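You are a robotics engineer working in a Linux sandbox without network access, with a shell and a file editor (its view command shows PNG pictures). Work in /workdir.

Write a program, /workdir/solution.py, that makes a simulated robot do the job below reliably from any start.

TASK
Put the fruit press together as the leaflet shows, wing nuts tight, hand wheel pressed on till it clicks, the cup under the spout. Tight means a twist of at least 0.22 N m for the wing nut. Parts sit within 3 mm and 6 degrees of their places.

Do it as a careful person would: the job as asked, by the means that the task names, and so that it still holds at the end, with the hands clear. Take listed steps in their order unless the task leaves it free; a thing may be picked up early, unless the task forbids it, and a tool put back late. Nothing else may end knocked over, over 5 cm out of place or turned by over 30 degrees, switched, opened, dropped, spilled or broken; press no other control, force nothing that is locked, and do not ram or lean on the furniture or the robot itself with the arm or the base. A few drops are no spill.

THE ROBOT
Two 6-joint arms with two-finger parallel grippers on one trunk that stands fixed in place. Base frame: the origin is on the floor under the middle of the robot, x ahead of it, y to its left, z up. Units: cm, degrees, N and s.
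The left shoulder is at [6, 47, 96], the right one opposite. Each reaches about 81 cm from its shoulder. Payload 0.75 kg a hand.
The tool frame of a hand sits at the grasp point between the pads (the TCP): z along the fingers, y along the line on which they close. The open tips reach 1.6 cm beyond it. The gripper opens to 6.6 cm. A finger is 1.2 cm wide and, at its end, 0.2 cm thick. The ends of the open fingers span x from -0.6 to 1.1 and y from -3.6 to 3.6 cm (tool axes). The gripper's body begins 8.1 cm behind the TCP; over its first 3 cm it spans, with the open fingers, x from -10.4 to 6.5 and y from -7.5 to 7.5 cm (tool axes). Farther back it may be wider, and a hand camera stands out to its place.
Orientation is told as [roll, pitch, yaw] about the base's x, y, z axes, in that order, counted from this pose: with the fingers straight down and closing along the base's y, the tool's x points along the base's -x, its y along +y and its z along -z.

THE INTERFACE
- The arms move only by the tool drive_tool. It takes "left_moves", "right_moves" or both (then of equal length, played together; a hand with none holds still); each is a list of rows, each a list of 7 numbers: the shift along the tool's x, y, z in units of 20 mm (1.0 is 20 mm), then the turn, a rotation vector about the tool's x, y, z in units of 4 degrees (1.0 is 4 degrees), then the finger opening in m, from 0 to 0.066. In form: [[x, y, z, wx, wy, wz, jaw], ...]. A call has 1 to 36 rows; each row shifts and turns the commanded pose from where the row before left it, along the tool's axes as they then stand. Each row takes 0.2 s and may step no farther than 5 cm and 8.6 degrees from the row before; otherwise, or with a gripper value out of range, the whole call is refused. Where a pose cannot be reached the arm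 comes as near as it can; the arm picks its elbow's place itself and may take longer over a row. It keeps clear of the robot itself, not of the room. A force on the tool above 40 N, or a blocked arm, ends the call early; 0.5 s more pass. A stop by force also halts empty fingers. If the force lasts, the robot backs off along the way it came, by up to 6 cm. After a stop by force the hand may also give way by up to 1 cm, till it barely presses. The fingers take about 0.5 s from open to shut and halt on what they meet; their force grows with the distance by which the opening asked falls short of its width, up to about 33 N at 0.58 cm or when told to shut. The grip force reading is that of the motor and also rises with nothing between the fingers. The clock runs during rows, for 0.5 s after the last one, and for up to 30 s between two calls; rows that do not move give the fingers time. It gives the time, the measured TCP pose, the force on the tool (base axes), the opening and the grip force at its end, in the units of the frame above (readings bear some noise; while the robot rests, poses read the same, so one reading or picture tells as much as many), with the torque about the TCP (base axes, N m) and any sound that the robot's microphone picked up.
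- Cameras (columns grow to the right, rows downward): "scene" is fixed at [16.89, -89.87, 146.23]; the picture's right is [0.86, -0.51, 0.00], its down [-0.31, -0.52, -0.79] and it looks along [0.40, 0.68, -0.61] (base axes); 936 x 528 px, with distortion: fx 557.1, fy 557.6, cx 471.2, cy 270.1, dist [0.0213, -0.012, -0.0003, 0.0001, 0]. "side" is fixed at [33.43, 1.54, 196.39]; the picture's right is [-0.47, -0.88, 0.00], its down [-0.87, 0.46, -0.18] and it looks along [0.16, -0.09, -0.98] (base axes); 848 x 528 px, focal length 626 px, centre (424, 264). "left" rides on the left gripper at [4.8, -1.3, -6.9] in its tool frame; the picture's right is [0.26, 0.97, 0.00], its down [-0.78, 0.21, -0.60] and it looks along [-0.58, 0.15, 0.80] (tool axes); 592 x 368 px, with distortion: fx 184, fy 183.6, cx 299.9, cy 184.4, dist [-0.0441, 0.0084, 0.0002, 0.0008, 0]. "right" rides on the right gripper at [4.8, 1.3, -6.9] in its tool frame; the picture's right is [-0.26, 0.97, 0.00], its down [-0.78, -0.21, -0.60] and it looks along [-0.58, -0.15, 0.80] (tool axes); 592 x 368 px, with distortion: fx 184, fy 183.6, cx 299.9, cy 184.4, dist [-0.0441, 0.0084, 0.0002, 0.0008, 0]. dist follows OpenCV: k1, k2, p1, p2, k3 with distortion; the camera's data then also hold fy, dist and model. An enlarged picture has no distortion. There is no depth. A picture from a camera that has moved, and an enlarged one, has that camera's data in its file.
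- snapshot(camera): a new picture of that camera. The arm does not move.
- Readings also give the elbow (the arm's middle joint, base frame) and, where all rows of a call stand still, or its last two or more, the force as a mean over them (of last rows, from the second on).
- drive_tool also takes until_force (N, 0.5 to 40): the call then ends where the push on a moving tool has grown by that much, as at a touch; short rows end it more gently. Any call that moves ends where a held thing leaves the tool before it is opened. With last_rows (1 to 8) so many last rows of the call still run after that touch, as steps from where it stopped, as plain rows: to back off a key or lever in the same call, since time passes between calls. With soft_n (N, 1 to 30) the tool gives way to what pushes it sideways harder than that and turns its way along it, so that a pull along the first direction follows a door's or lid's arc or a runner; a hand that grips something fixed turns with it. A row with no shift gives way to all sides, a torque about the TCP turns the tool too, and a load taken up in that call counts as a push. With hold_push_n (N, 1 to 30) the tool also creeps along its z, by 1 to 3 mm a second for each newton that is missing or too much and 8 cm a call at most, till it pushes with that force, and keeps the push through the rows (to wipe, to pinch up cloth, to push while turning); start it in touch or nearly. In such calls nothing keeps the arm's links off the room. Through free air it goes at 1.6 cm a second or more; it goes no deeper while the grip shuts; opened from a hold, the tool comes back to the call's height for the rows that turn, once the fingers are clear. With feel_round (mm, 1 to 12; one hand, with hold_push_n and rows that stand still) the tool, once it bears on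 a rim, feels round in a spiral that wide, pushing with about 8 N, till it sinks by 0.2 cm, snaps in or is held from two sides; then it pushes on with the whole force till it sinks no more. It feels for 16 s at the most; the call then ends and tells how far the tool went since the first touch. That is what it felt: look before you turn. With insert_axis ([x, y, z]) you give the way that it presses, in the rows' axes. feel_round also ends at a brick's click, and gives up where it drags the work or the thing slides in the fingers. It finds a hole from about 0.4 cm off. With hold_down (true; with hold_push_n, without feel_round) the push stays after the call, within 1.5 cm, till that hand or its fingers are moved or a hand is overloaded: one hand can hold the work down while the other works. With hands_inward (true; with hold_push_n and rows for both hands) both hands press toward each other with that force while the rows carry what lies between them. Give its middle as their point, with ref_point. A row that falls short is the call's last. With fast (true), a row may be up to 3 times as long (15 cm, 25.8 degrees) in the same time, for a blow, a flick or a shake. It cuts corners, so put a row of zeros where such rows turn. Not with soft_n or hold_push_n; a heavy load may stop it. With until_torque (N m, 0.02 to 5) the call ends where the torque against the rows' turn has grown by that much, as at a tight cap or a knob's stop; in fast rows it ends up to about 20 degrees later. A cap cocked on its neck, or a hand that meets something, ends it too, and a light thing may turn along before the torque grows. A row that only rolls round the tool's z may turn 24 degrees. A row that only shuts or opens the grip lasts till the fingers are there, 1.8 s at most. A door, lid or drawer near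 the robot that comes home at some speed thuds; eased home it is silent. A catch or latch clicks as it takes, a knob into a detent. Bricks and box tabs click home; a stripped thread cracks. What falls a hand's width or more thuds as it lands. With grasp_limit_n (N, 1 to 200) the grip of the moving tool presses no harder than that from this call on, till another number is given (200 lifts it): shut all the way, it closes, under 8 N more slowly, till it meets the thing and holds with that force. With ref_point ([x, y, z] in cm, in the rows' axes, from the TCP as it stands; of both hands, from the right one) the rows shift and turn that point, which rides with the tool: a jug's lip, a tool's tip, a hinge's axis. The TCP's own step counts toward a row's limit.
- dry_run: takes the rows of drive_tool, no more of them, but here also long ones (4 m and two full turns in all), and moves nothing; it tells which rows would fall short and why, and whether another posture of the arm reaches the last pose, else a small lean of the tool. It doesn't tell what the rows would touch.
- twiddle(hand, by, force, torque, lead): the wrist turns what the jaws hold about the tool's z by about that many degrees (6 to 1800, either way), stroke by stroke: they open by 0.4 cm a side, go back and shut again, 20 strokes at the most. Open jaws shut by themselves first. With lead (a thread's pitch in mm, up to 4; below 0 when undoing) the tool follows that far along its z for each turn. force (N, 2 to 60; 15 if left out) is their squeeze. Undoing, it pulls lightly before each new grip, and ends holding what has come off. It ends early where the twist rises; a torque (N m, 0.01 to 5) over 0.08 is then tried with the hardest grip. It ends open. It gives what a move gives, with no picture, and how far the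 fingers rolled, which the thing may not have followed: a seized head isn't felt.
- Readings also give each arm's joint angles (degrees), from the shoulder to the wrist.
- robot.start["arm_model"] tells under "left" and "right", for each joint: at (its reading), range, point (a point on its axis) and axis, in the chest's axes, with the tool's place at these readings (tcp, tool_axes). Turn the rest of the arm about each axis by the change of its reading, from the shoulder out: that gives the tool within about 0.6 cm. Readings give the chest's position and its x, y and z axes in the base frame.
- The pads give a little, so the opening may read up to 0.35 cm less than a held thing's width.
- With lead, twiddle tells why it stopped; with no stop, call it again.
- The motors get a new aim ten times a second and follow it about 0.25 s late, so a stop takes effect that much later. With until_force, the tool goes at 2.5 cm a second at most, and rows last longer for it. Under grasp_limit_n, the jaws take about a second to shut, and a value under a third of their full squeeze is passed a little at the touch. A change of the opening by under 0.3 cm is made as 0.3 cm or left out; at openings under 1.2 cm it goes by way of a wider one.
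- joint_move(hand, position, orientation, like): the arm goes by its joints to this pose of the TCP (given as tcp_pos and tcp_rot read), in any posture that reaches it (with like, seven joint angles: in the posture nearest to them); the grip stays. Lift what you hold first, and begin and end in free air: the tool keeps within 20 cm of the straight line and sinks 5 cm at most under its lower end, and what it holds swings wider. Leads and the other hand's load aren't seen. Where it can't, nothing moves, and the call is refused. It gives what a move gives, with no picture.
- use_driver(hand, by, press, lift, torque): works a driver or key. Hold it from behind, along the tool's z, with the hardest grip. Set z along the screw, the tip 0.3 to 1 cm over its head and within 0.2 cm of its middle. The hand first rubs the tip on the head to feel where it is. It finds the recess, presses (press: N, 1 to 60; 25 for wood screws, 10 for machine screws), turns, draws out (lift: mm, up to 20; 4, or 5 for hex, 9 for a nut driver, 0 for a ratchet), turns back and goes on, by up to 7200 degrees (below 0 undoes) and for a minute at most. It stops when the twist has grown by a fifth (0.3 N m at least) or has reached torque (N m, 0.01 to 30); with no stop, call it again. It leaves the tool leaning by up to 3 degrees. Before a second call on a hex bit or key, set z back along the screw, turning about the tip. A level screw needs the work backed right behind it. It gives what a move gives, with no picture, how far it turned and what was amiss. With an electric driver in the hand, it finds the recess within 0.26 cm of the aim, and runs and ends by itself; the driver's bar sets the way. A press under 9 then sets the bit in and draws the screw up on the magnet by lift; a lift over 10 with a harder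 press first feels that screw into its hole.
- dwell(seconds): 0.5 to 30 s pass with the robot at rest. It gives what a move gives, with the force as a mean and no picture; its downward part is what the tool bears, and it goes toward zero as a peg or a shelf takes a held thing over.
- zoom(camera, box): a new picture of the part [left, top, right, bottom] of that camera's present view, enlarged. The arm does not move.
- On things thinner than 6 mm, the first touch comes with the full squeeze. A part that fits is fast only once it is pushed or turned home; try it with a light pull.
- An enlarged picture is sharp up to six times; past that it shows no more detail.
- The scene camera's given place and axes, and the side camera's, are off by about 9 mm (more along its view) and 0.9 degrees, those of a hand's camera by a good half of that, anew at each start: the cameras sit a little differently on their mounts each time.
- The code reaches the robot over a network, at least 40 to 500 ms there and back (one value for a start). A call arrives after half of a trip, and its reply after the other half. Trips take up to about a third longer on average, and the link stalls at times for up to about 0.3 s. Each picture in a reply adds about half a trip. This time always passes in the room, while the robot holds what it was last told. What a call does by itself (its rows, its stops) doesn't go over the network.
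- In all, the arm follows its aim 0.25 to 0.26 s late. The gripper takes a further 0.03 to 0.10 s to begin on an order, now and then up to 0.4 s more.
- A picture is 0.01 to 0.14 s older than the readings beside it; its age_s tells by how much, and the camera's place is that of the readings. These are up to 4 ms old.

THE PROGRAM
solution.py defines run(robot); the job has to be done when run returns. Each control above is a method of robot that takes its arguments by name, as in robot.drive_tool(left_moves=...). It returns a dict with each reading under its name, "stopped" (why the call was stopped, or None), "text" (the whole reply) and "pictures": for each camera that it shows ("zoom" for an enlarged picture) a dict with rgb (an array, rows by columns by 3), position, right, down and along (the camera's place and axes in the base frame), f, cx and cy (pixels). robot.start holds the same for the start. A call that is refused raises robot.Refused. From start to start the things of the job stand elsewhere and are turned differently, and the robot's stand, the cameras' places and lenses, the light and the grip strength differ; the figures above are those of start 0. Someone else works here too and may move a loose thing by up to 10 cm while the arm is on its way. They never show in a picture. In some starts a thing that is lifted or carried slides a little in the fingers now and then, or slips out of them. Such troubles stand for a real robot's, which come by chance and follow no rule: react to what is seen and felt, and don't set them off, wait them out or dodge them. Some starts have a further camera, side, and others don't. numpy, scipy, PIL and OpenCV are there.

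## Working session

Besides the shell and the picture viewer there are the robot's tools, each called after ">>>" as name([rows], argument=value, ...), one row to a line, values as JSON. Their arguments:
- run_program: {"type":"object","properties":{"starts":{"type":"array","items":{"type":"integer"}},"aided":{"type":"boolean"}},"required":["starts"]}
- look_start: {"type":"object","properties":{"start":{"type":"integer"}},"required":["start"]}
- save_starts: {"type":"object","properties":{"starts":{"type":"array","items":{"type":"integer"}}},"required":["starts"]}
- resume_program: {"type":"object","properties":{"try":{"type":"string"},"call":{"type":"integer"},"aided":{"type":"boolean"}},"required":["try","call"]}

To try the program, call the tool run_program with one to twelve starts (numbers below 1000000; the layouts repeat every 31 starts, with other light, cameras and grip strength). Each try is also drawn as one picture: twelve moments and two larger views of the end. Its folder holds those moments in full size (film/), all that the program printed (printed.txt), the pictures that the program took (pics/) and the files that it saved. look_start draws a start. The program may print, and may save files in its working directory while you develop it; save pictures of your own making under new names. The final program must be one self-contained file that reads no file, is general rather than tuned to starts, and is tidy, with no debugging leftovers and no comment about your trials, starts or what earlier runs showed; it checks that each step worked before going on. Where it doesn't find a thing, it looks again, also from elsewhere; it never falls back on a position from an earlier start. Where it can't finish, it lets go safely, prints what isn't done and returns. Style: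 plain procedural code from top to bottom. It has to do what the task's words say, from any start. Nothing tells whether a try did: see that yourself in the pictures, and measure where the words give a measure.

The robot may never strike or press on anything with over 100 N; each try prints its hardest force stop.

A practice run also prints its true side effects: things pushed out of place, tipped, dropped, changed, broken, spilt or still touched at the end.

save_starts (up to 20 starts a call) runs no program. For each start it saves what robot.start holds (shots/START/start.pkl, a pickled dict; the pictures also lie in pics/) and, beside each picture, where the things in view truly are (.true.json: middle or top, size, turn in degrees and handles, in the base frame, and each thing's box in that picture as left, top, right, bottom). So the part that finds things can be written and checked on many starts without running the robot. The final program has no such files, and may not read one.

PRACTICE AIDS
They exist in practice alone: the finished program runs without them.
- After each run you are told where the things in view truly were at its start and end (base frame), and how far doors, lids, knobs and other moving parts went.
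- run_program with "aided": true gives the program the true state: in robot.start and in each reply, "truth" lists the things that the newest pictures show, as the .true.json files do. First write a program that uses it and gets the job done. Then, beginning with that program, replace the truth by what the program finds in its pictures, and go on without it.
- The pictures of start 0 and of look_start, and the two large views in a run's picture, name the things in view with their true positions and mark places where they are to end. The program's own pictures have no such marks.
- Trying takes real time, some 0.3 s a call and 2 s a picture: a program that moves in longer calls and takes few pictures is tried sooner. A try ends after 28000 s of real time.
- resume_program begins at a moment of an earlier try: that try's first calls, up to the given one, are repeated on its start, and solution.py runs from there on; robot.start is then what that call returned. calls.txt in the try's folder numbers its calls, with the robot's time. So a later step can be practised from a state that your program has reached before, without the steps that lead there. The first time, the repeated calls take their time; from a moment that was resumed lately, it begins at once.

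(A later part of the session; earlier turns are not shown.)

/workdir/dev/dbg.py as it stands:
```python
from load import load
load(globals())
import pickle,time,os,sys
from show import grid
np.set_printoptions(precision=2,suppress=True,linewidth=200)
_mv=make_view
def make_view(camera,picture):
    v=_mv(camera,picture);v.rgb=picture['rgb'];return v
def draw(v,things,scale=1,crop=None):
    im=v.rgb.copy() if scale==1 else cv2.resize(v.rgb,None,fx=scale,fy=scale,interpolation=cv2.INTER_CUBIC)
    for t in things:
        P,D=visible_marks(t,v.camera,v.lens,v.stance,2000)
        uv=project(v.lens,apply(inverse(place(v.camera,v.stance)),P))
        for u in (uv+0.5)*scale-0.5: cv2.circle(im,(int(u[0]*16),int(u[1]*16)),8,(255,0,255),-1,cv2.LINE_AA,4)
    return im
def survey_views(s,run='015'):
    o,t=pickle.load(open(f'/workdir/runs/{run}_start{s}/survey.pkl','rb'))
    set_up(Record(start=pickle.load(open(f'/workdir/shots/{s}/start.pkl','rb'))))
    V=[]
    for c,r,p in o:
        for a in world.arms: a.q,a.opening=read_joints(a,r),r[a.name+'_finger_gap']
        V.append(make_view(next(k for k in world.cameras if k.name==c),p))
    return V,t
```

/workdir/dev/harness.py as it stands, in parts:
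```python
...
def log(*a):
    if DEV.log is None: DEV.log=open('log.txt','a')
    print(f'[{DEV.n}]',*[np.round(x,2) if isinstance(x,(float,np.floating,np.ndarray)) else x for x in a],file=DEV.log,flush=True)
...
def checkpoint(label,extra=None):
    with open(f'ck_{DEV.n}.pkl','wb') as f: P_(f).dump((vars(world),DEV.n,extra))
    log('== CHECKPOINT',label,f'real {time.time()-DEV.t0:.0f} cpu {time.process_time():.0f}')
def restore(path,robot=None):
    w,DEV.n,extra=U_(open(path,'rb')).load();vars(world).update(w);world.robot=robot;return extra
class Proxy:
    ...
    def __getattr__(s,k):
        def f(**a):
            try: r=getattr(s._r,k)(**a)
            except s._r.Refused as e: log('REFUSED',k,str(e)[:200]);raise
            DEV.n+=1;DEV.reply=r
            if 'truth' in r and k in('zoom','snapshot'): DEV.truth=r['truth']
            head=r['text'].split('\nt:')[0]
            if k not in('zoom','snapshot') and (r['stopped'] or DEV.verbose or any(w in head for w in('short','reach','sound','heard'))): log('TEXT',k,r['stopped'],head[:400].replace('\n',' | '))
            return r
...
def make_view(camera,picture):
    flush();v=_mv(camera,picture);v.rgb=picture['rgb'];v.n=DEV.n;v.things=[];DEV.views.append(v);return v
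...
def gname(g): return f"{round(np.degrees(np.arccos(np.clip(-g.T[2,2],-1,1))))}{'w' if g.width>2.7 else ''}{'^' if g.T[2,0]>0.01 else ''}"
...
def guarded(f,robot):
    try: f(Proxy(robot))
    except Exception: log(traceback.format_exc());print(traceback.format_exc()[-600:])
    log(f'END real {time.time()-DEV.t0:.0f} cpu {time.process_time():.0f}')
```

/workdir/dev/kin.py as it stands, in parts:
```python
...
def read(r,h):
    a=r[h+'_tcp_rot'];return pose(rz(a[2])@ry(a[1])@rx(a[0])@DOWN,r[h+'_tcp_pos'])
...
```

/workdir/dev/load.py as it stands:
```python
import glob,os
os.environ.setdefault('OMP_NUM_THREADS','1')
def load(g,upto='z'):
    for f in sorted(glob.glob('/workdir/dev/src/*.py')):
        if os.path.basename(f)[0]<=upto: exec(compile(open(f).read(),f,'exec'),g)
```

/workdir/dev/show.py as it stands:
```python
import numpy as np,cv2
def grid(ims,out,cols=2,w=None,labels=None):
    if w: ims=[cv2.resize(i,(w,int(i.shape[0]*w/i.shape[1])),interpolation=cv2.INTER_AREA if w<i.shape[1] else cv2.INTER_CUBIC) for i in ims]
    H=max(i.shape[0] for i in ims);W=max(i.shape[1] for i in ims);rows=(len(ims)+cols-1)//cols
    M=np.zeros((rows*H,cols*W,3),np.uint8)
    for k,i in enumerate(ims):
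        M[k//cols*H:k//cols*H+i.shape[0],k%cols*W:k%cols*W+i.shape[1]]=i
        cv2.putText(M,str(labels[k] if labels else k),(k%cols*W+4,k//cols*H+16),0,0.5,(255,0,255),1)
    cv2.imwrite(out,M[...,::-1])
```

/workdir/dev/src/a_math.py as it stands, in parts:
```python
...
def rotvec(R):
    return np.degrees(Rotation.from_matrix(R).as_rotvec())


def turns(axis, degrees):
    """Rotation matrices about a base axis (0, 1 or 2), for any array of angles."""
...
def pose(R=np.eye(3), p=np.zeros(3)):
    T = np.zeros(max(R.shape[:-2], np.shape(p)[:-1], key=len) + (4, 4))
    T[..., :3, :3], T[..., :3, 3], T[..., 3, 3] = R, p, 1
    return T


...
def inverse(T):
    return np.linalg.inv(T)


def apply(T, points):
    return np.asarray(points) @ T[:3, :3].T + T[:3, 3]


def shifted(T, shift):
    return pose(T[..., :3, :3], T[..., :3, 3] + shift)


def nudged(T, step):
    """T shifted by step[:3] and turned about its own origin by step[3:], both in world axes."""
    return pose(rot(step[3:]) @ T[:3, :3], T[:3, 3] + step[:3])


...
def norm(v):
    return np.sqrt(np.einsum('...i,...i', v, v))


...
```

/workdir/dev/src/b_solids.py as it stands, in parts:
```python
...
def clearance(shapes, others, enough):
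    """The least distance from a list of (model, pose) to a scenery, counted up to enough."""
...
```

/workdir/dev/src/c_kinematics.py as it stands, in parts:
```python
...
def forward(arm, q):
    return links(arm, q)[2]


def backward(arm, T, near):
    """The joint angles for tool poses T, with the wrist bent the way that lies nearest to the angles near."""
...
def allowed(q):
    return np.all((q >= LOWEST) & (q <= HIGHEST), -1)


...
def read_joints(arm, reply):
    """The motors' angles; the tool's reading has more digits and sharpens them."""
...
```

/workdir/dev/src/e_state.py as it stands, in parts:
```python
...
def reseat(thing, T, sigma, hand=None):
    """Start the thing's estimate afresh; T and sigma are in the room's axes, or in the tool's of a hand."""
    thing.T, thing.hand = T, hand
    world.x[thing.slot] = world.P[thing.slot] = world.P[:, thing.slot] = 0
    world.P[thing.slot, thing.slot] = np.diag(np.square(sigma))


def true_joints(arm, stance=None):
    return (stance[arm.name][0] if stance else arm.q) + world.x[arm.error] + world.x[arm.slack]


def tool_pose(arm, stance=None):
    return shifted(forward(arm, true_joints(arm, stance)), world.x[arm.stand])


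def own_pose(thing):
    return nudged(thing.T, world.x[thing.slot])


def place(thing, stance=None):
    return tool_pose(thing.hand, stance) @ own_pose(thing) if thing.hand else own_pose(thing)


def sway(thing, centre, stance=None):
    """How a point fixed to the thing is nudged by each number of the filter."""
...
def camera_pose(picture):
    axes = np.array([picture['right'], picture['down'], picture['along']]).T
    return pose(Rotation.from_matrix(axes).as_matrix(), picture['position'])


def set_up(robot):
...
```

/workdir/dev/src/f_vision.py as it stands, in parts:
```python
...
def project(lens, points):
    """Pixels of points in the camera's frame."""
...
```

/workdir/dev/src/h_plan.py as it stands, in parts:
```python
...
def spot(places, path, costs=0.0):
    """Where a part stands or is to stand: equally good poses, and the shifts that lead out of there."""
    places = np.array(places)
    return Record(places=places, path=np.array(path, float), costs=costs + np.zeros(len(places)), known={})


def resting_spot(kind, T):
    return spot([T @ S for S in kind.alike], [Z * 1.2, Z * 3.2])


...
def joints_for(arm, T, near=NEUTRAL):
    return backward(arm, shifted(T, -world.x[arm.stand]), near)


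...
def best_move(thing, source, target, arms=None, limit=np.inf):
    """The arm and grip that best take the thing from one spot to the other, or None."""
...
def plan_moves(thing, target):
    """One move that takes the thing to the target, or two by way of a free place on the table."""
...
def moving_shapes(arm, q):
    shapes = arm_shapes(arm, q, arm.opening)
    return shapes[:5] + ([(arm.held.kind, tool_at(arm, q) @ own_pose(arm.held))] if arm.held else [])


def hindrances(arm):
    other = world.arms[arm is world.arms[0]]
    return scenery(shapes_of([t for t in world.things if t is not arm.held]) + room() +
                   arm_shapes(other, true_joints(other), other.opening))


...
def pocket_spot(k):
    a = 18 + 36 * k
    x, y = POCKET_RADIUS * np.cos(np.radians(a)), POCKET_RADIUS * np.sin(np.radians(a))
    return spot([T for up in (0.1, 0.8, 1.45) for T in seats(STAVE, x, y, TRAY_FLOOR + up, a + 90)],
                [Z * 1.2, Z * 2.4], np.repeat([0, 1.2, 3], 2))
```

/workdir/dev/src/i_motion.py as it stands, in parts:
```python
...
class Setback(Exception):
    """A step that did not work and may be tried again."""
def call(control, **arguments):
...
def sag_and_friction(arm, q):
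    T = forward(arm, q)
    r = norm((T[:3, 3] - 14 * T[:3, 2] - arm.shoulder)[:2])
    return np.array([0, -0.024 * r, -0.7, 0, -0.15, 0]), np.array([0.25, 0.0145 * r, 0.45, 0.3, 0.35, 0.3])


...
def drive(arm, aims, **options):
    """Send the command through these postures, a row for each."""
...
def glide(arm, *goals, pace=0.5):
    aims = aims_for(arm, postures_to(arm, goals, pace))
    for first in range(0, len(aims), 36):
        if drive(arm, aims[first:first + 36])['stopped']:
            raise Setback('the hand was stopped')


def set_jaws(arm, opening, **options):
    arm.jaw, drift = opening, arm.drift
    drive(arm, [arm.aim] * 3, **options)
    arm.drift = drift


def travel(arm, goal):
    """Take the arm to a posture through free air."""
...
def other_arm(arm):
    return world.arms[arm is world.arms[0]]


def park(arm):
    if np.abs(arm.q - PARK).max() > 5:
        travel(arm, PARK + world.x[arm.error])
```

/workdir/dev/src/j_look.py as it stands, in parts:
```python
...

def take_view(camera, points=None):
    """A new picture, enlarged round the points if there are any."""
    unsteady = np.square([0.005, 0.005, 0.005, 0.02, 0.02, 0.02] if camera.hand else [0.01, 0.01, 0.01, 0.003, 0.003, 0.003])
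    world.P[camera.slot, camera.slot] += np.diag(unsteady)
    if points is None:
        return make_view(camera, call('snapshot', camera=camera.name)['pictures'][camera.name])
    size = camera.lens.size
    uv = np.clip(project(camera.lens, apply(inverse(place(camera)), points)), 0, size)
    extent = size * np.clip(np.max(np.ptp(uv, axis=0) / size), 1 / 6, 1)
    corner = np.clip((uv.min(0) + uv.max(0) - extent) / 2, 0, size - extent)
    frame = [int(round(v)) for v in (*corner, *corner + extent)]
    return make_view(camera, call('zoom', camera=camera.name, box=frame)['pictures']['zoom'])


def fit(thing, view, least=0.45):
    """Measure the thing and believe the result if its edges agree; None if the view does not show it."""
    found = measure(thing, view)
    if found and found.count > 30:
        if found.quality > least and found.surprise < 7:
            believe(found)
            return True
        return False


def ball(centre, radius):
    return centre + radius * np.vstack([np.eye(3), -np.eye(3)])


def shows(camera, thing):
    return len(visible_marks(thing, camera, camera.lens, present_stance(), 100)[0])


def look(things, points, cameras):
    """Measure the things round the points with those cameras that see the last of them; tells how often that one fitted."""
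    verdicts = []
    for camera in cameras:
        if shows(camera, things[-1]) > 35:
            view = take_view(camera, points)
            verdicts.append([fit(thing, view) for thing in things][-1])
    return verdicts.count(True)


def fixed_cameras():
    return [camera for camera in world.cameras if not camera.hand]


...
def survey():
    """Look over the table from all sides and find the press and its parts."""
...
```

```bash
cd /workdir/dev; python - <<'EOF'
s=open('src/j_look.py').read()
s=s.replace("call('snapshot', camera=camera.name)","world.robot.snapshot(camera=camera.name)").replace("call('zoom', camera=camera.name, box=frame)","world.robot.zoom(camera=camera.name, box=frame)")
s=s.replace("""    verdicts = []
    for camera in cameras:
        if shows(camera, things[-1]) > 35:
            view = take_view(camera, points)
            verdicts.append([fit(thing, view) for thing in things][-1])
    return verdicts.count(True)
""","""    views = [take_view(camera, points) for camera in cameras if shows(camera, things[-1]) > 35]
    return [[fit(thing, view) for thing in things][-1] for view in views].count(True)
""")
open('src/j_look.py','w').write(s)
s=open('harness.py').read()
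s=s.replace("head=r['text'].split('\\nt:')[0]","head='\\n'.join(l for l in r['text'].split('\\n') if not l.startswith(('t:','left_','right_','chest')))")
s=s.replace("(r['stopped'] or DEV.verbose or any(w in head for w in('short','reach','sound','heard')))","(r['stopped'] or head.strip())")
open('harness.py','w').write(s)
import pickle
o,t=pickle.load(open('/workdir/runs/016_start3/survey.pkl','rb'))
print({k:v for k,v in o[3][2].items() if k!='rgb'}); print(o[3][1])
EOF
```

```text
{'position': array([ 34.44, -42.06, 115.56]), 'right': array([-0.8393,  0.5172,  0.1675]), 'down': array([0.534 , 0.7266, 0.4324]), 'along': array([ 0.1019,  0.4524, -0.886 ]), 'f': 184.0, 'cx': 299.9, 'cy': 184.4, 'fy': 183.6, 'dist': array([-0.0441,  0.0084,  0.0002,  0.0008,  0.    ]), 'model': 'radial', 'age_s': 0.033}
{'stopped': None, 't': 25.8, 'left_tcp_pos': [32.38, 46.9, 117.34], 'left_tcp_rot': [0.0, -38.8, -0.1], 'left_ft_force': [2.1, 0.0, 1.3], 'left_ft_torque': [-0.02, 0.11, -0.03], 'left_finger_gap': 6.6, 'left_finger_force': 0.1, 'left_joint angles': [0.3, -39.4, 0.0, 110.0, -0.1, 70.6, 0.1], 'left_elbow': [-8.4, 47.08, 123.0], 'right_tcp_pos': [35.18, -38.28, 108.06], 'right_tcp_rot': [12.1, 7.7, 74.9], 'right_ft_force': [-4.7, -1.9, -4.1], 'right_ft_torque': [-0.06, -0.08, -0.07], 'right_finger_gap': 6.6, 'right_finger_force': 0.1, 'right_joint angles': [16.7, -1.0, 0.0, 88.5, -0.1, 106.8, -57.5], 'right_elbow': [11.22, -45.41, 126.09], "right joints allow a turn about the tool's z of": [230.0, -110.0], 'chest position': [-0.01, 0.02, 95.98], 'chest axes': [[1.0, 0.0, 0.0], [0.0, 1.0, 0.0], [0.0, 0.0, 1.0]]}
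```

>>> run_program(starts=[24,3], aided=true)

```text
start 24: the program ran to its end; ended at 28 s after 24 calls; force stops 0; side effects: none; picture: runs/018_start24/film.png
truly, at the start (base frame, cm): oak stave middle [46.8, 39.7, 79.3], turned -73.0 degrees; oak stave middle [48.3, 34.7, 79.3], turned -73.0 degrees; oak stave middle [49.9, 29.7, 79.3], turned -73.0 degrees; oak stave middle [51.4, 24.8, 79.3], turned -73.0 degrees; oak stave middle [52.9, 19.8, 79.3], turned -73.0 degrees; oak stave middle [42.9, -15.0, 79.3], turned -92.0 degrees; oak stave middle [42.7, -20.1, 79.3], turned -92.0 degrees; oak stave middle [42.5, -25.3, 79.3], turned -92.0 degrees; oak stave middle [42.3, -30.5, 79.3], turned -92.0 degrees; oak stave middle [42.1, -35.7, 79.3], turned -92.0 degrees; post sleeve middle [30.8, 30.0, 77.0], turned 165.0 degrees; post sleeve middle [29.5, 10.4, 77.0], turned -160.0 degrees; strainer disc middle [36.3, 45.8, 75.5], turned 2.0 degrees; basket hoop middle [56.7, -22.2, 74.7], turned -113.0 degrees; press yoke middle [67.0, 37.6, 79.3], turned -68.0 degrees; enamel juice cup middle [33.4, 22.0, 75.9], turned 28.0 degrees
truly, at the end (base frame, cm): oak stave middle [46.8, 39.7, 79.3], turned -73.0 degrees; oak stave middle [48.3, 34.7, 79.3], turned -73.0 degrees; oak stave middle [49.9, 29.7, 79.3], turned -73.0 degrees; oak stave middle [51.4, 24.8, 79.3], turned -73.0 degrees; oak stave middle [52.9, 19.8, 79.3], turned -73.0 degrees; oak stave middle [42.9, -15.0, 79.3], turned -92.0 degrees; oak stave middle [42.7, -20.1, 79.3], turned -92.0 degrees; oak stave middle [42.5, -25.3, 79.3], turned -92.0 degrees; oak stave middle [42.3, -30.5, 79.3], turned -92.0 degrees; oak stave middle [42.1, -35.7,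 79.3], turned -92.0 degrees; post sleeve middle [30.8, 30.0, 77.0], turned 165.0 degrees; post sleeve middle [29.5, 10.4, 77.0], turned -160.0 degrees; strainer disc middle [36.3, 45.8, 75.5], turned 2.0 degrees; basket hoop middle [56.7, -22.2, 74.7], turned -113.0 degrees; press yoke middle [67.0, 37.6, 79.3], turned -68.0 degrees; enamel juice cup middle [33.4, 22.0, 75.9], turned 28.0 degrees

start 3: the program ran to its end; ended at 25 s after 24 calls; force stops 0; side effects: none; picture: runs/018_start3/film.png
truly, at the start (base frame, cm): oak stave middle [41.4, 33.8, 79.3], turned -92.0 degrees; oak stave middle [41.2, 28.6, 79.3], turned -92.0 degrees; oak stave middle [41.1, 23.4, 79.3], turned -92.0 degrees; oak stave middle [40.9, 18.2, 79.3], turned -92.0 degrees; oak stave middle [40.7, 13.1, 79.3], turned -92.0 degrees; oak stave middle [46.0, -24.6, 79.3], turned -90.0 degrees; oak stave middle [46.0, -29.8, 79.3], turned -90.0 degrees; oak stave middle [46.0, -35.0, 79.3], turned -90.0 degrees; oak stave middle [46.0, -40.2, 79.3], turned -90.0 degrees; oak stave middle [46.0, -45.4, 79.3], turned -90.0 degrees; post sleeve middle [66.9, 7.2, 77.0], turned 16.0 degrees; post sleeve middle [58.2, -36.1, 77.0], turned -13.0 degrees; strainer disc middle [36.8, 45.5, 75.5], turned 5.0 degrees; basket hoop middle [60.3, -23.6, 74.7], turned 107.0 degrees; press yoke middle [57.3, 35.2, 79.3], turned -96.0 degrees; enamel juice cup middle [40.5, 4.9, 75.9], turned -95.0 degrees
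truly, at the end (base frame, cm): oak stave middle [41.4, 33.8, 79.3], turned -92.0 degrees; oak stave middle [41.2, 28.6, 79.3], turned -92.0 degrees; oak stave middle [41.1, 23.4, 79.3], turned -92.0 degrees; oak stave middle [40.9, 18.2, 79.3], turned -92.0 degrees; oak stave middle [40.7, 13.1, 79.3], turned -92.0 degrees; oak stave middle [46.0, -24.6, 79.3], turned -90.0 degrees; oak stave middle [46.0, -29.8, 79.3], turned -90.0 degrees; oak stave middle [46.0, -35.0, 79.3], turned -90.0 degrees; oak stave middle [46.0, -40.2, 79.3], turned -90.0 degrees; oak stave middle [46.0, -45.4, 79.3], turned -90.0 degrees; post sleeve middle [66.9, 7.2, 77.0], turned 16.0 degrees; post sleeve middle [58.2, -36.1, 77.0], turned -13.0 degrees; strainer disc middle [36.8, 45.5, 75.5], turned 5.0 degrees; basket hoop middle [60.3, -23.6, 74.7], turned 107.0 degrees; press yoke middle [57.3, 35.2, 79.3], turned -96.0 degrees; enamel juice cup middle [40.5, 4.9, 75.9], turned -95.0 degrees
```

```bash
cd /workdir/runs/018_start24; cut -c1-200 log.txt; cut -c1-150 calls.txt | tail -8; tail -25 ../018_start3/log.txt
```

```text
[24]   base [50.78  0.08 73.98] 0 
[24]   leaflet [72.85 -6.86 74.  ] 4 
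[24]   rack [50.73 29.76 73.96] -73 
[24]   stave [47.69 40.02 74.8 ] -73 
[24]   stave [49.23 35.06 74.8 ] -73 
[24]   stave [50.77 30.09 74.79] -73 
[24]   stave [52.31 25.12 74.79] -73 
[24]   stave [53.85 20.16 74.79] -73 
[24]   rack [ 43.23 -25.22  74.02] 88 
[24]   stave [ 43.03 -35.44  74.8 ] 88 
[24]   stave [ 43.21 -30.25  74.8 ] 88 
[24]   stave [ 43.39 -25.05  74.8 ] 88 
[24]   stave [ 43.57 -19.85  74.8 ] 88 
[24]   stave [ 43.75 -14.65  74.8 ] 88 
[24]   yoke [67.89 37.69 74.02] -68 
[24]   wheel [ 34.31 -49.99  73.99] 65 
[24]   hoop [ 57.33 -22.1   74.  ] -156 
[24]   strainer [37.19 45.96 74.05] 42 
[24]   cup [34.29 22.18 74.01] 104 
[24]   nut [ 51.3  -34.11  74.79] 76 
[24]   sleeve [30.34 10.55 73.99] 116 
[24]   sleeve [31.59 30.09 73.99] 162 
[24] == CHECKPOINT surveyed real 86 cpu 54
[24] END real 86 cpu 54
17 19.1 s snapshot
18 20.7 s joint_move
19 20.9 s snapshot
20 23.1 s joint_move
21 23.4 s snapshot
22 25.1 s joint_move
23 25.4 s snapshot
24 27.5 s joint_move
[24]   base [49.97 -4.59 73.93] 1 
[24]   leaflet [72.18 -7.12 74.  ] -5 
[24]   rack [40.62 23.63 73.99] -91 
[24]   stave [40.84 34.05 74.82] -91 
[24]   stave [40.75 28.85 74.82] -91 
[24]   stave [40.65 23.65 74.81] -91 
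[24]   stave [40.56 18.45 74.81] -91 
[24]   stave [40.47 13.25 74.8 ] -91 
[24]   rack [ 46.38 -34.55  74.02] -89 
[24]   stave [ 46.28 -24.1   74.82] -89 
[24]   stave [ 46.34 -29.29  74.82] -89 
[24]   stave [ 46.41 -34.49  74.81] -89 
[24]   stave [ 46.48 -39.69  74.81] -89 
[24]   stave [ 46.54 -44.89  74.81] -89 
[24]   yoke [56.73 35.6  74.01] -95 
[24]   wheel [ 29.27 -22.9   73.96] 12 
[24]   hoop [ 60.53 -22.99  74.01] 37 
[24]   strainer [36.11 45.54 74.04] 172 
[24]   cup [40.45  5.25 74.01] -33 
[24]   nut [31.88 28.01 74.79] -54 
[24]   nut [ 25.23 -24.6   74.78] 84 
[24]   sleeve [66.66  7.83 74.01] -110 
[24]   sleeve [ 58.58 -35.43  74.02] -48 
[24] == CHECKPOINT surveyed real 84 cpu 54
[24] END real 84 cpu 54
```

```bash
cd /workdir/dev; python - <<'EOF'
s=open('src/j_look.py').read()
old=s[s.index("def take_view"):s.index("def fit(")]
new='''def take_view(camera, points=None):
    """A new picture, enlarged round the points if there are any."""
    if points is None:
        picture = world.robot.snapshot(camera=camera.name)['pictures'][camera.name]
    else:
        size = camera.lens.size
        uv = np.clip(project(camera.lens, apply(inverse(place(camera)), points)), 0, size)
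        extent = size * np.clip(np.max(np.ptp(uv, axis=0) / size), 1 / 6, 1)
        corner = np.clip((uv.min(0) + uv.max(0) - extent) / 2, 0, size - extent)
        picture = world.robot.zoom(camera=camera.name, box=np.r_[corner, corner + extent].round().tolist())['pictures']['zoom']
    if camera.hand:
        camera.hand.q = backward(camera.hand, camera_pose(picture) @ inverse(camera.T), camera.hand.q)
    world.P[camera.slot, camera.slot] += np.diag(np.repeat([0.004, 0.015] if camera.hand else [0.01, 0.003], 3) ** 2)
    return make_view(camera, picture)


'''
s=s.replace(old,new)
open('src/j_look.py','w').write(s)
EOF
cat > src/k_handle.py <<'EOF'


# ---------------------------------------------------------------- taking and setting parts

def near(arm, T, way, posture):
    """Travel to a tool pose a good way back from T, from where the hand can come straight in."""
    others, choices = hindrances(arm), []
    for shift in (way * 1.3 + Z, way + 3 * Z, way * 1.7, way + 1.5 * Z, way):
        steps = joints_for(arm, shifted(T, np.linspace(way, shift, 3)), posture)
        if allowed(steps - world.x[arm.error]).all() and np.abs(steps - posture).max() < 60:
            least = [clearance(moving_shapes(arm, q), others, 2.0) for q in steps]
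            choices.append((min(least) > 0.8 * least[0] and least[-1], -len(choices), steps[-1]))
    if not choices:
        raise Setback('the place is out of reach')
    travel(arm, max(choices)[2])


def settle(arm, goal, point, tolerance, tries=4):
    """Bring the point (in the tool's frame) to where the tool pose goal puts it."""
    for _ in range(tries):
        if norm(apply(goal, point) - apply(tool_pose(arm), point)) < tolerance:
            break
        glide(arm, goal)


def grasp_pose(move):
    return place(move.thing) @ move.thing.kind.alike[move.take.index] @ move.grip.T


def outline(thing):
    kind = thing.kind
    return apply(place(thing), kind.middle + (kind.skin[::7] - kind.middle) * 1.15)


def look_in_hand(arm, thing):
    points = np.vstack([outline(thing), ball(tool_pose(arm)[:3, 3], 2.5)])
    return look([arm.fingers, thing], points, [arm.camera])


def hold(arm, thing, grip):
    """The jaws have shut: the thing now lies between the pads, squared to them."""
    T = inverse(tool_pose(arm)) @ place(thing)
    slip = gap(T, inverse(grip))
    slip[[0, 2, 4]] = 0
    reseat(thing, nudged(T, slip), [0.15, 0.06, 0.15, 1.5, 3, 1.5], arm)
    arm.held, thing.seated = thing, False


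def fetch(move):
    arm, thing, way = move.arm, move.thing, move.take.way
    set_jaws(arm, move.grip.opening)
    near(arm, grasp_pose(move), way, move.take.q)
    for back in (0.6, 0.0):
        if not look_in_hand(arm, thing):
            raise Setback(f'the {thing.kind.name} is not where it was')
        glide(arm, *[shifted(grasp_pose(move), way * share) for share in (1, back) if back or not share])
    settle(arm, grasp_pose(move), np.zeros(3), 0.15)
    set_jaws(arm, 0)
    if abs(arm.opening - move.grip.width + 0.15) > 0.4:
        set_jaws(arm, move.grip.opening)
        glide(arm, shifted(tool_pose(arm), way))
        raise Setback(f'the fingers missed the {thing.kind.name}')
    hold(arm, thing, thing.kind.alike[move.take.index] @ move.grip.T)
    start = tool_pose(arm)
    glide(arm, *[shifted(start, shift) for shift in move.take.spot.path])
    look_in_hand(arm, thing)


def seat_of(move):
    return move.put.spot.places[move.put.index] @ inverse(move.thing.kind.alike[move.take.index])


def tool_for(thing, T):
    return T @ inverse(own_pose(thing))


def let_go(arm, opening, way):
    thing = arm.held
    drive(arm, [arm.q + sag_and_friction(arm, arm.q)[0]])
    reseat(thing, place(thing), [0.15, 0.15, 0.1, 2, 2, 3])
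    arm.held = None
    set_jaws(arm, opening)
    glide(arm, shifted(tool_pose(arm), way))
EOF
cat > exp1.py <<'EOF'
from harness import *
import harness as H
def sig(thing,p):
    J=(sway(thing,p)-sway(world.base,p))[:3];return np.sqrt(np.diag(J@world.P@J.T))*10
def insert(move,entry):
    arm,thing=move.arm,move.thing
    rel=inverse(place(world.base))@seat_of(move);seat=lambda up=0: shifted(place(world.base)@rel,Z*up)
    err=lambda: apply(inverse(seat()),place(thing)[:3,3])*10
    near(arm,tool_for(thing,seat()),Z*(entry+1.5),move.put.q)
    pts=lambda: np.vstack([outline(thing),ball(seat(entry)[:3,3],4)])
    look([world.base,thing],pts(),[arm.camera]);log('far',err(),sig(thing,place(thing)[:3,3]))
    glide(arm,tool_for(thing,seat(entry+1.0)));drive(arm,[arm.q+sag_and_friction(arm,arm.q)[0]]);log('hover',err())
    for c in [arm.camera]+fixed_cameras():
        look([world.base,thing],pts(),[c]);log('looked',c.name,err(),sig(thing,place(thing)[:3,3]))
    for h in (0.8,0.6,0.45,0.3,0.15,0.0,-0.2,-0.4,-0.6):
        glide(arm,tool_for(thing,seat(entry+h)));e=err();log('step',h,e-[0,0,10*(entry+h)],arm.aim-arm.q)
        if e[2]-10*(entry+h)>2.5: break
    else:
        glide(arm,tool_for(thing,seat(-0.4)));log('down',err())
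    for c in [arm.camera]+fixed_cameras():
        look([world.base,thing],pts(),[c]);log('looked',c.name,err(),rotvec(seat()[:3,:3].T@place(thing)[:3,:3]))
    return err()[2]<3
def do(thing,target,entry,ms=None):
    ms=ms or plan_moves(thing,target);log('PLAN',thing.kind.name,[(m.arm.name,gname(m.grip),round(m.cost,1)) for m in ms])
    for m in ms:
        park(other_arm(m.arm));fetch(m);log('held',m.arm.opening,gap(inverse(m.thing.kind.alike[m.take.index]@m.grip.T),own_pose(thing)))
        checkpoint('held',m)
        ok=insert(m,entry if m is ms[-1] else 0.3);log('RESULT',ok)
        let_go(m.arm,m.grip.opening,m.put.way)
    thing.seated=True;checkpoint('done')
def main(robot):
    restore(SRC,robot);DEV.fits=True
    for k in POCKETS:
        tg=pocket_spot(k)
        P=[best_move(t,resting_spot(STAVE,place(t)),tg) for t in world.things if t.kind is STAVE and not t.seated];m=min([p for p in P if p],key=lambda m:m.cost)
        log('pocket',k);do(m.thing,tg,1.82,[m])
SRC='/workdir/runs/018_start24/ck_24.pkl';POCKETS=[5,9]
def run(robot): guarded(main,robot)
EOF
cat > ../solution.py <<'EOF'
import sys; sys.path.insert(0,'/workdir/dev')
from exp1 import run
EOF
python -c "import exp1"
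```

```text
(no output)
```

>>> resume_program(try="018_start24", call=24, aided=true)

```text
start 24: the program ran to its end; ended at 102 s after 57 calls; force stops 0; side effects: none; picture: runs/019_start24/film.png
truly, at the start (base frame, cm): oak stave middle [46.8, 39.7, 79.3], turned -73.0 degrees; oak stave middle [48.3, 34.7, 79.3], turned -73.0 degrees; oak stave middle [49.9, 29.7, 79.3], turned -73.0 degrees; oak stave middle [51.4, 24.8, 79.3], turned -73.0 degrees; oak stave middle [52.9, 19.8, 79.3], turned -73.0 degrees; oak stave middle [42.9, -15.0, 79.3], turned -92.0 degrees; oak stave middle [42.7, -20.1, 79.3], turned -92.0 degrees; oak stave middle [42.5, -25.3, 79.3], turned -92.0 degrees; oak stave middle [42.3, -30.5, 79.3], turned -92.0 degrees; oak stave middle [42.1, -35.7, 79.3], turned -92.0 degrees; post sleeve middle [30.8, 30.0, 77.0], turned 165.0 degrees; post sleeve middle [29.5, 10.4, 77.0], turned -160.0 degrees; strainer disc middle [36.3, 45.8, 75.5], turned 2.0 degrees; basket hoop middle [56.7, -22.2, 74.7], turned -113.0 degrees; press yoke middle [67.0, 37.6, 79.3], turned -68.0 degrees; enamel juice cup middle [33.4, 22.0, 75.9], turned 28.0 degrees
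truly, at the end (base frame, cm): oak stave middle [46.8, 39.6, 79.3], turned -73.0 degrees; oak stave middle [48.3, 34.7, 79.3], turned -73.0 degrees; oak stave middle [49.8, 29.7, 79.3], turned -73.0 degrees; oak stave middle [55.3, -1.7, 84.1], turned -108.0 degrees; oak stave middle [45.0, -2.6, 85.2], turned -72.0 degrees; oak stave middle [42.9, -15.0, 79.3], turned -92.0 degrees; oak stave middle [42.7, -20.1, 79.3], turned -92.0 degrees; oak stave middle [42.5, -25.3, 79.3], turned -92.0 degrees; oak stave middle [42.3, -30.5, 79.3], turned -92.0 degrees; oak stave middle [42.1, -35.7, 79.3], turned -92.0 degrees; post sleeve middle [30.8, 30.0, 77.0], turned 165.0 degrees; post sleeve middle [29.5, 10.4, 77.0], turned -160.0 degrees; strainer disc middle [36.3, 45.8, 75.5], turned 2.0 degrees; basket hoop middle [56.7, -22.2, 74.7], turned -113.0 degrees; press yoke middle [67.0, 37.6, 79.3], turned -68.0 degrees; enamel juice cup middle [33.4, 22.0, 75.9], turned 28.0 degrees
```

```bash
cd /workdir/runs/; ls -d 019*; cut -c1-200 019*/log.txt
```

```text
019_start24
[24] pocket 5
[24] PLAN stave [('left', '24', np.float64(1.3))]
[25] TEXT drive_tool None left joints allow a turn about the tool's z of: [170.0, -170.0]
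[28]   fit left f311 fingers 109 q0.85 s1.3 [-0.01  0.   -0.01  0.    0.01  0.03]
[28]   fit left f311 stave 166 q0.74 s1.6 [-0.08 -0.44  0.12  0.9   0.38  0.32]
[29] TEXT drive_tool None left joints allow a turn about the tool's z of: [110.0, -230.0]
[30]   fit left f311 fingers 109 q0.84 s0.9 [-0.    0.   -0.   -0.   -0.    0.01]
[30]   fit left f311 stave 168 q0.75 s1.7 [ 0.01 -0.03  0.1  -0.07 -0.17 -0.09]
[31] TEXT drive_tool None left joints allow a turn about the tool's z of: [110.0, -230.0]
[32] TEXT drive_tool None left joints allow a turn about the tool's z of: [110.0, -230.0]
[33] TEXT drive_tool None left joints allow a turn about the tool's z of: [110.0, -230.0]
[34]   fit left f312 fingers 68 q0.77 s0.7 [ 0.    0.   -0.   -0.01 -0.    0.  ]
[34]   fit left f312 stave 173 q0.84 s2.0 [ 0.12 -0.26  0.   -0.32  0.08  0.24]
[34] held 0.89 [-0.07  0.02  0.1   0.07 -0.08 -0.29]
[34] == CHECKPOINT held real 42 cpu 2
[38]   fit left f290 base 350 q0.65 s3.0 [ 0.04  0.01  0.35 -0.15 -0.09  0.29]
[38]   fit left f290 stave 174 q0.71 s1.0 [ 0.01 -0.01 -0.01  0.24  0.07 -0.16]
[38] far [ 2.48 -0.87 59.96] [0.19 0.28 0.36]
[39] TEXT drive_tool None left joints allow a turn about the tool's z of: [150.0, -200.0]
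[40] TEXT drive_tool None left joints allow a turn about the tool's z of: [150.0, -200.0]
[40] hover [-0.49  0.5  20.99]
[41]   fit left f320 base 350 q0.65 s0.9 [ 0.01 -0.01  0.05 -0.01 -0.01  0.01]
[41]   fit left f320 stave 173 q0.75 s0.8 [ 0.   -0.01 -0.01  0.09  0.06 -0.11]
[41] looked left [-1.49  0.65 21.08] [0.13 0.21 0.29]
[42]   fit scene f3500 base 350 q0.64 s2.4 [-0.04 -0.02  0.    0.05 -0.03  0.07]
[42]   fit scene f3500 stave 167 q0.42 s2.9 [-0.01  0.07  0.05 -0.26 -0.04 -0.1 ]
[42] looked scene [-1.51  0.66 21.11] [0.13 0.2  0.29]
[43]   fit side f4108 base 311 q0.63 s0.7 [ 0.01 -0.    0.   -0.01 -0.    0.02]
[43]   fit side f4108 stave 59 q0.27 s1.8 [-0.02  0.05  0.03 -0.15 -0.08 -0.04]
[43] looked side [-1.52  0.66 21.11] [0.13 0.2  0.29]
[44] TEXT drive_tool None left joints allow a turn about the tool's z of: [150.0, -200.0]
[44] step 0.8 [1.02 1.   1.38] [-0.27 -2.58 -0.55 -0.27 -0.42 -0.05]
[45] TEXT drive_tool None left joints allow a turn about the tool's z of: [150.0, -200.0]
[45] step 0.6 [3.05 1.59 4.76] [-0.27 -2.4   0.13 -0.36 -0.29  0.6 ]
[46]   fit left f299 base 350 q0.65 s0.9 [0.01 0.02 0.01 0.04 0.01 0.02]
[46]   fit left f299 stave 173 q0.73 s0.4 [ 0.   -0.   -0.    0.02  0.03 -0.02]
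[46] looked left [ 1.93  1.88 28.9 ] [ 0.29 -0.75  0.3 ]
[47]   fit scene f3500 base 350 q0.65 s0.6 [-0.   -0.01  0.    0.01 -0.01  0.01]
[47]   fit scene f3500 stave 168 q0.47 s2.9 [-0.01  0.06  0.04 -0.23 -0.05 -0.07]
[47] looked scene [ 1.6   2.   29.37] [ 0.26 -0.98  0.23]
[48]   fit side f4108 base 327 q0.67 s0.4 [ 0.   -0.   -0.    0.   -0.01  0.01]
[48]   fit side f4108 stave 62 q0.30 s0.7 [ 0.01 -0.01  0.01  0.01  0.02  0.01]
[48] looked side [ 1.6   2.   29.37] [ 0.26 -0.98  0.23]
[48] RESULT False
[49] TEXT drive_tool None left joints allow a turn about the tool's z of: [150.0, -200.0]
[50] TEXT drive_tool None left joints allow a turn about the tool's z of: [150.0, -200.0]
[51] TEXT drive_tool None left joints allow a turn about the tool's z of: [150.0, -200.0]
[51] == CHECKPOINT done real 71 cpu 3
[51] pocket 9
[51] PLAN stave [('left', '42w^', np.float64(6.6))]
[52] TEXT drive_tool None left joints allow a turn about the tool's z of: [150.0, -200.0]
[57]   fit left f526 fingers 84 q0.98 s1.4 [ 0.    0.01  0.01  0.01  0.   -0.02]
[57]   fit left f526 stave 124 q0.79 s0.8 [-0.14 -0.1   0.05 -0.07  0.15 -0.4 ]
[58] TEXT drive_tool None left joints allow a turn about the tool's z of: [100.0, -250.0]
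[59]   fit left f538 fingers 83 q0.97 s0.8 [-0.    0.    0.01 -0.01  0.01 -0.02]
[59]   fit left f538 stave 116 q0.92 s2.2 [ 0.05 -0.01 -0.06  0.03 -0.28  0.34]
[60] TEXT drive_tool None left joints allow a turn about the tool's z of: [100.0, -240.0]
[61] TEXT drive_tool None left joints allow a turn about the tool's z of: [100.0, -240.0]
[62] TEXT drive_tool None left joints allow a turn about the tool's z of: [90.0, -250.0]
[63]   fit left f676 fingers 66 q0.99 s0.6 [-0.    0.    0.   -0.02  0.01 -0.01]
[63]   fit left f676 stave 142 q0.88 s0.6 [ 0.02 -0.01 -0.06 -0.06 -0.18  0.15]
[63] held 2.66 [-0.05  0.02  0.06  0.02  0.22 -0.18]
[63] == CHECKPOINT held real 93 cpu 5
[68]   fit left f894 base 233 q0.60 s1.8 [ 0.23 -0.04  0.02 -0.07 -0.32 -0.01]
[68]   fit left f894 stave 142 q0.86 s0.5 [-0.    0.   -0.   -0.03  0.   -0.01]
[68] far [ 1.37  0.23 66.57] [0.15 0.24 0.62]
[69] TEXT drive_tool None left joints allow a turn about the tool's z of: [40.0, -300.0]
[70] TEXT drive_tool None left joints allow a turn about the tool's z of: [40.0, -300.0]
[70] hover [-0.79 -2.51 22.17]
[71]   fit left f818 base 162 q0.72 s0.9 [ 0.04 -0.01  0.01  0.   -0.02  0.02]
[71]   fit left f818 stave 142 q0.88 s0.3 [ 0.    0.   -0.   -0.    0.01  0.01]
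[71] looked left [-2.95 -3.06 23.12] [0.1  0.19 0.46]
[72]   fit scene f3500 base 350 q0.65 s0.4 [-0. -0.  0.  0. -0.  0.]
[72]   fit scene f3500 stave 178 q0.57 s3.3 [ 0.   -0.06 -0.14  0.32 -0.04 -0.37]
[72] looked scene [-2.64 -2.87 21.84] [0.08 0.12 0.2 ]
[72] looked side [-2.64 -2.87 21.84] [0.08 0.12 0.2 ]
[73] TEXT drive_tool None left joints allow a turn about the tool's z of: [40.0, -300.0]
[73] step 0.8 [ 2.56  0.4  -2.68] [-0.09 -1.91 -0.87  0.18 -0.19  0.02]
[74] TEXT drive_tool None left joints allow a turn about the tool's z of: [40.0, -300.0]
[74] step 0.6 [ 0.86 -0.31 -1.06] [ 0.4  -2.3  -0.58 -0.19  0.33  0.31]
[75] TEXT drive_tool None left joints allow a turn about the tool's z of: [40.0, -300.0]
[75] step 0.45 [-1.53 -1.79 -0.84] [ 0.34 -1.9  -1.18 -0.   -0.18  0.2 ]
[76] TEXT drive_tool None left joints allow a turn about the tool's z of: [40.0, -300.0]
[76] step 0.3 [0.52 2.82 4.71] [ 0.03 -1.73 -0.34  0.11 -0.33  0.06]
[77]   fit left f818 base 200 q0.69 s0.5 [ 0.02  0.02  0.    0.05 -0.03 -0.01]
[77]   fit left f818 stave 142 q0.87 s0.5 [-0.    0.    0.   -0.   -0.01  0.03]
[77] looked left [-0.75  3.15 26.46] [ 0.65 -0.55  0.24]
[78]   fit scene f3500 base 350 q0.66 s0.3 [-0. -0.  0.  0. -0.  0.]
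[78]   fit scene f3500 stave 177 q0.50 s0.7 [ 0.    0.   -0.    0.04 -0.    0.01]
[78] looked scene [-0.8   3.17 26.44] [ 0.63 -0.52  0.25]
[78] looked side [-0.8   3.17 26.44] [ 0.63 -0.52  0.25]
[78] RESULT False
[79] TEXT drive_tool None left joints allow a turn about the tool's z of: [40.0, -300.0]
[80] TEXT drive_tool None left joints allow a turn about the tool's z of: [40.0, -300.0]
[81] TEXT drive_tool None left joints allow a turn about the tool's z of: [40.0, -300.0]
[81] == CHECKPOINT done real 122 cpu 6
[81] END real 122 cpu 6
```

```bash
cd /workdir/dev; python - <<'EOF'
s=open('harness.py').read()
s=s.replace("('t:','left_','right_','chest')","('t:','left_','right_','chest','left joints allow','right joints allow')")
open('harness.py','w').write(s)
EOF
cat > exp2.py <<'EOF'
from exp1 import *
def run_up(arm,goal,way,bias,n=4,least=0.25,tail=0):
    q=joints_for(arm,goal,true_joints(arm));back=joints_for(arm,shifted(goal,way),q)-q
    back=np.where(back<0,-1,1)*np.maximum(np.abs(back),least)
    sag,fr=sag_and_friction(arm,q);lead=-np.sign(back)*fr;b=q-(true_joints(arm)-arm.q)+sag+bias
    drive(arm,[b+back*.5-lead,b+back-lead,b+back-lead]+[b+back*k/n+lead for k in range(n,-1,-1)]+[b+lead]*tail)
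    return q-true_joints(arm)
def main(robot):
    move=restore(SRC,robot);arm,thing=move.arm,move.thing
    seat=lambda up=0: shifted(seat_of(move),Z*up)
    near(arm,tool_for(thing,seat()),Z*4,move.put.q)
    for trial,(n,least,tail,h) in enumerate([(4,.25,0,.6),(4,.25,3,.6),(8,.25,0,.6),(2,.25,0,.6),(4,.5,0,1.2),(4,.12,0,.3)]):
        S=shifted(seat(4),np.r_[world.random.normal(size=2)*.3,0]);goal=tool_for(thing,S);err=lambda:(place(thing)[:3,3]-S[:3,3])*10
        if trial==0: glide(arm,goal)
        bias=np.zeros(6);E=[]
        for k in range(6):
            d=run_up(arm,goal,Z*h,bias,n,least,tail);bias+=d*(1 if k<2 else .7);E.append(err())
        log('n,least,tail,h',n,least,tail,h,'bias',bias,'\n   ',*E)
        E=[]
        for k in range(3): call('dwell',seconds=.5);E.append(err())
        log('   dwell',*E)
        if trial<2:
            take_view(arm.camera);log('   picture',err());call('dwell',seconds=.5);log('   reading',err())
def run(robot): guarded(main,robot)
import sys
SRC=open('/tmp/src').read().strip()
EOF
sed -i 's/exp1/exp2/' ../solution.py; echo /workdir/runs/019_start24/ck_34.pkl > /tmp/src; tail -3 ../runs/019_start24/calls.txt; sed -n 33,35p ../runs/019_start24/calls.txt
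```

```text
79 97.7 s drive_tool
80 99.5 s drive_tool
81 102.1 s drive_tool
33 43.0 s drive_tool
34 43.3 s zoom
35 45.4 s joint_move
```

>>> resume_program(try="019_start24", call=34, aided=true)

```text
start 24: the program ran to its end; ended at 169 s after 62 calls; force stops 0; side effects: fp stave4 is still touched; fp stave4 does not stay where it was left; picture: runs/020_start24/film.png
truly, at the start (base frame, cm): oak stave middle [46.8, 39.7, 79.3], turned -73.0 degrees; oak stave middle [48.3, 34.7, 79.3], turned -73.0 degrees; oak stave middle [49.9, 29.7, 79.3], turned -73.0 degrees; oak stave middle [51.4, 24.8, 79.3], turned -73.0 degrees; oak stave middle [52.9, 19.8, 79.3], turned -73.0 degrees; oak stave middle [42.9, -15.0, 79.3], turned -92.0 degrees; oak stave middle [42.7, -20.1, 79.3], turned -92.0 degrees; oak stave middle [42.5, -25.3, 79.3], turned -92.0 degrees; oak stave middle [42.3, -30.5, 79.3], turned -92.0 degrees; oak stave middle [42.1, -35.7, 79.3], turned -92.0 degrees; post sleeve middle [30.8, 30.0, 77.0], turned 165.0 degrees; post sleeve middle [29.5, 10.4, 77.0], turned -160.0 degrees; strainer disc middle [36.3, 45.8, 75.5], turned 2.0 degrees; basket hoop middle [56.7, -22.2, 74.7], turned -113.0 degrees; press yoke middle [67.0, 37.6, 79.3], turned -68.0 degrees; enamel juice cup middle [33.4, 22.0, 75.9], turned 28.0 degrees
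truly, at the end (base frame, cm): oak stave middle [46.8, 39.7, 79.3], turned -73.0 degrees; oak stave middle [48.3, 34.7, 79.3], turned -73.0 degrees; oak stave middle [49.9, 29.7, 79.3], turned -73.0 degrees; oak stave middle [51.4, 24.7, 79.3], turned -73.0 degrees; oak stave middle [45.0, -1.5, 87.9], turned -73.0 degrees; oak stave middle [42.9, -15.0, 79.3], turned -92.0 degrees; oak stave middle [42.7, -20.1, 79.3], turned -92.0 degrees; oak stave middle [42.5, -25.3, 79.3], turned -92.0 degrees; oak stave middle [42.3, -30.5, 79.3], turned -92.0 degrees; oak stave middle [42.1, -35.7, 79.3], turned -92.0 degrees; post sleeve middle [30.8, 30.0, 77.0], turned 165.0 degrees; post sleeve middle [29.5, 10.4, 77.0], turned -160.0 degrees; strainer disc middle [36.3, 45.8, 75.5], turned 2.0 degrees; basket hoop middle [56.7, -22.2, 74.7], turned -113.0 degrees; press yoke middle [67.0, 37.6, 79.3], turned -68.0 degrees; enamel juice cup middle [33.4, 22.0, 75.9], turned 28.0 degrees
```

```bash
cd /workdir/runs/; cut -c1-250 020*/log.txt
```

```text
[44] n,least,tail,h 4 0.25 0 0.6 bias [ 0.17 -0.06 -0.08 -0.08  0.62  0.24] 
    [ 0.94 -1.75  1.39] [ 0.32  1.26 -1.34] [-0.05 -0.96 -0.15] [-0.55 -0.19 -0.72] [-0.26 -1.03 -0.67] [-0.34 -0.78  0.92]
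[47]    dwell [-0.57 -0.75  0.44] [-1.04 -0.64 -0.18] [-1.24 -0.61 -0.47]
[48]    picture [-1.65  0.53 -0.35]
[49]    reading [-1.34 -0.64 -0.91]
[55] n,least,tail,h 4 0.25 3 0.6 bias [ 0.16  0.29 -0.69 -0.01  0.97  0.12] 
    [ 0.78 -2.35  0.54] [-0.68  0.61 -0.51] [ 0.46 -0.69 -0.23] [-1.58 -0.22 -0.78] [0.51 0.34 0.15] [0.41 0.01 0.67]
[58]    dwell [-0.06  0.33 -0.54] [-0.28  0.34 -0.95] [-0.49  0.71 -1.19]
[59]    picture [-0.77  1.7  -1.15]
[60]    reading [-0.71  0.74 -1.67]
[66] n,least,tail,h 8 0.25 0 0.6 bias [ 0.11 -0.32  0.03  0.03  0.67  0.11] 
    [ 0.55 -2.17 -0.08] [-1.09 -0.53 -2.16] [1.21 0.25 1.67] [ 0.22  0.16 -0.18] [ 0.56  0.18 -2.11] [-0.07 -0.5   0.44]
[69]    dwell [-0.04 -0.39 -0.89] [-0.19 -0.32 -1.2 ] [-0.4  -0.31 -1.39]
[75] n,least,tail,h 2 0.25 0 0.6 bias [ 0.03 -0.21 -0.21 -0.02  1.02  0.13] 
    [ 1.29 -2.94 -2.79] [0.15 0.08 0.52] [ 0.33 -0.02  0.1 ] [-0.68 -0.32  0.47] [ 0.18  0.96 -1.62] [1.15 0.11 1.01]
[78]    dwell [0.93 0.15 0.52] [-0.   -0.29 -0.31] [-0.25 -0.21 -0.62]
[84] n,least,tail,h 4 0.5 0 1.2 bias [ 0.09 -0.23 -0.14  0.17  1.11 -0.08] 
    [ 1.22 -4.07 -1.85] [ 0.19  0.98 -0.23] [-0.17  0.16  0.42] [-0.06 -0.01  0.05] [ 0.54 -0.15 -0.07] [ 0.04 -1.05 -0.22]
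[87]    dwell [-0.67 -1.19 -1.03] [-0.91 -1.   -1.45] [-0.61 -0.62 -1.73]
[93] n,least,tail,h 4 0.12 0 0.3 bias [ 0.09 -0.56  0.41  0.01  0.56 -0.02] 
    [ 2.17 -2.5  -3.25] [ 0.16 -0.56  1.21] [-0.8  -0.21 -1.84] [-0.43 -0.12  0.88] [ 0.5   0.33 -0.91] [-0.18 -0.03  0.78]
[96]    dwell [-0.31 -0.    0.29] [-0.46 -0.02 -0.33] [-0.65 -0.03 -0.74]
[96] END real 175 cpu 1
```

```bash
cd /workdir/dev; python - <<'EOF'
from dbg import *
for s in (3,7):
    o,t=pickle.load(open(f'/workdir/runs/016_start{s}/survey.pkl','rb'))
    st=pickle.load(open(f'/workdir/shots/{s}/start.pkl','rb'));set_up(Record(start=st))
    for c,r,p in o[2:]:
        a=[a for a in world.arms if a.name==c][0];q=read_joints(a,r)
        ro,pi,ya=r[c+'_tcp_rot'];T=pose(turns(2,ya)@turns(1,pi)@turns(0,ro)@FINGERS_DOWN,r[c+'_tcp_pos'])
        print(c,gap(a.camera.T,inverse(forward(a,q))@camera_pose(p)),gap(a.camera.T,inverse(T)@camera_pose(p)),gap(T,forward(a,q)),r['chest position'])
    print([a.camera.T[:3,3] for a in world.arms])
EOF
```

```text
right [ 0.05 -0.02  0.02 -0.03 -0.08 -0.01] [ 0.05 -0.01  0.02 -0.01 -0.05  0.01] [-0.    0.    0.   -0.04  0.   -0.01] [-0.01, 0.02, 95.98]
right [ 0.04 -0.03  0.03  0.02 -0.08 -0.02] [ 0.04 -0.03  0.03  0.05 -0.07 -0.04] [-0.    0.   -0.   -0.01 -0.02  0.03] [-0.01, 0.02, 95.98]
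right [ 0.08  0.    0.01  0.03 -0.07  0.06] [ 0.07  0.01  0.01  0.05 -0.06  0.06] [ 0.    0.    0.   -0.02  0.   -0.01] [-0.01, 0.02, 95.98]
right [ 0.1  -0.02  0.01  0.   -0.03  0.  ] [ 0.1  -0.01  0.01  0.02  0.01 -0.02] [-0.   -0.    0.   -0.04  0.01  0.01] [-0.01, 0.02, 95.98]
left [-0.04 -0.01  0.    0.18  0.17  0.13] [-0.03 -0.01  0.01  0.15  0.14  0.14] [-0.    0.   -0.   -0.01 -0.04 -0.01] [-0.01, 0.02, 95.98]
left [-0.11 -0.02 -0.    0.11  0.02  0.07] [-0.1  -0.03  0.01  0.06  0.02  0.1 ] [-0.    0.   -0.    0.   -0.05 -0.04] [-0.01, 0.02, 95.98]
left [-0.05 -0.01 -0.01  0.03  0.02 -0.01] [-0.05  0.   -0.01  0.08  0.04  0.02] [-0.    0.01 -0.   -0.02  0.03 -0.05] [-0.01, 0.02, 95.98]
left [-0.01 -0.04 -0.01  0.09  0.07  0.02] [-0.   -0.04 -0.    0.09  0.04  0.04] [-0.    0.   -0.   -0.02 -0.03 -0.01] [-0.01, 0.02, 95.98]
[array([ 4.77,  1.21, -6.85]), array([ 4.86, -1.31, -6.91])]
right [-0.09  0.04  0.02 -0.12 -0.03 -0.11] [-0.08  0.04  0.02 -0.11 -0.04 -0.11] [-0.   -0.    0.    0.01 -0.01  0.01] [0.0, 0.01, 95.99]
right [-0.08  0.1   0.   -0.02 -0.12 -0.05] [-0.08  0.1  -0.01 -0.01 -0.07 -0.05] [-0.    0.    0.   -0.05  0.    0.02] [0.0, 0.01, 95.99]
right [-0.01  0.07 -0.03  0.06 -0.09  0.19] [-0.    0.07 -0.03  0.07 -0.12  0.16] [-0.   -0.   -0.    0.   -0.04  0.03] [0.0, 0.01, 95.99]
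right [ 0.06  0.08 -0.04 -0.   -0.05  0.03] [ 0.05  0.07 -0.04  0.01 -0.02  0.  ] [ 0.   -0.    0.   -0.04  0.01  0.03] [0.0, 0.01, 95.99]
left [ 0.09 -0.09  0.03  0.16  0.05  0.17] [ 0.09 -0.09  0.02  0.16  0.1   0.22] [ 0.    0.    0.    0.04  0.02 -0.05] [0.0, 0.01, 95.99]
left [ 0.06 -0.11  0.01  0.06 -0.02  0.07] [ 0.07 -0.1   0.02  0.05 -0.04  0.1 ] [ 0.    0.01 -0.   -0.03 -0.01 -0.03] [0.0, 0.01, 95.99]
left [ 0.02 -0.07 -0.04  0.07  0.02 -0.06] [ 0.03 -0.06 -0.04  0.09 -0.   -0.06] [-0.    0.   -0.   -0.03 -0.01  0.  ] [0.0, 0.01, 95.99]
left [ 0.08 -0.06 -0.05  0.06  0.04  0.01] [ 0.09 -0.05 -0.06  0.1   0.06  0.03] [-0.    0.    0.   -0.01  0.03 -0.03] [0.0, 0.01, 95.99]
[array([ 4.88,  1.22, -6.79]), array([ 4.83, -1.13, -6.9 ])]
```

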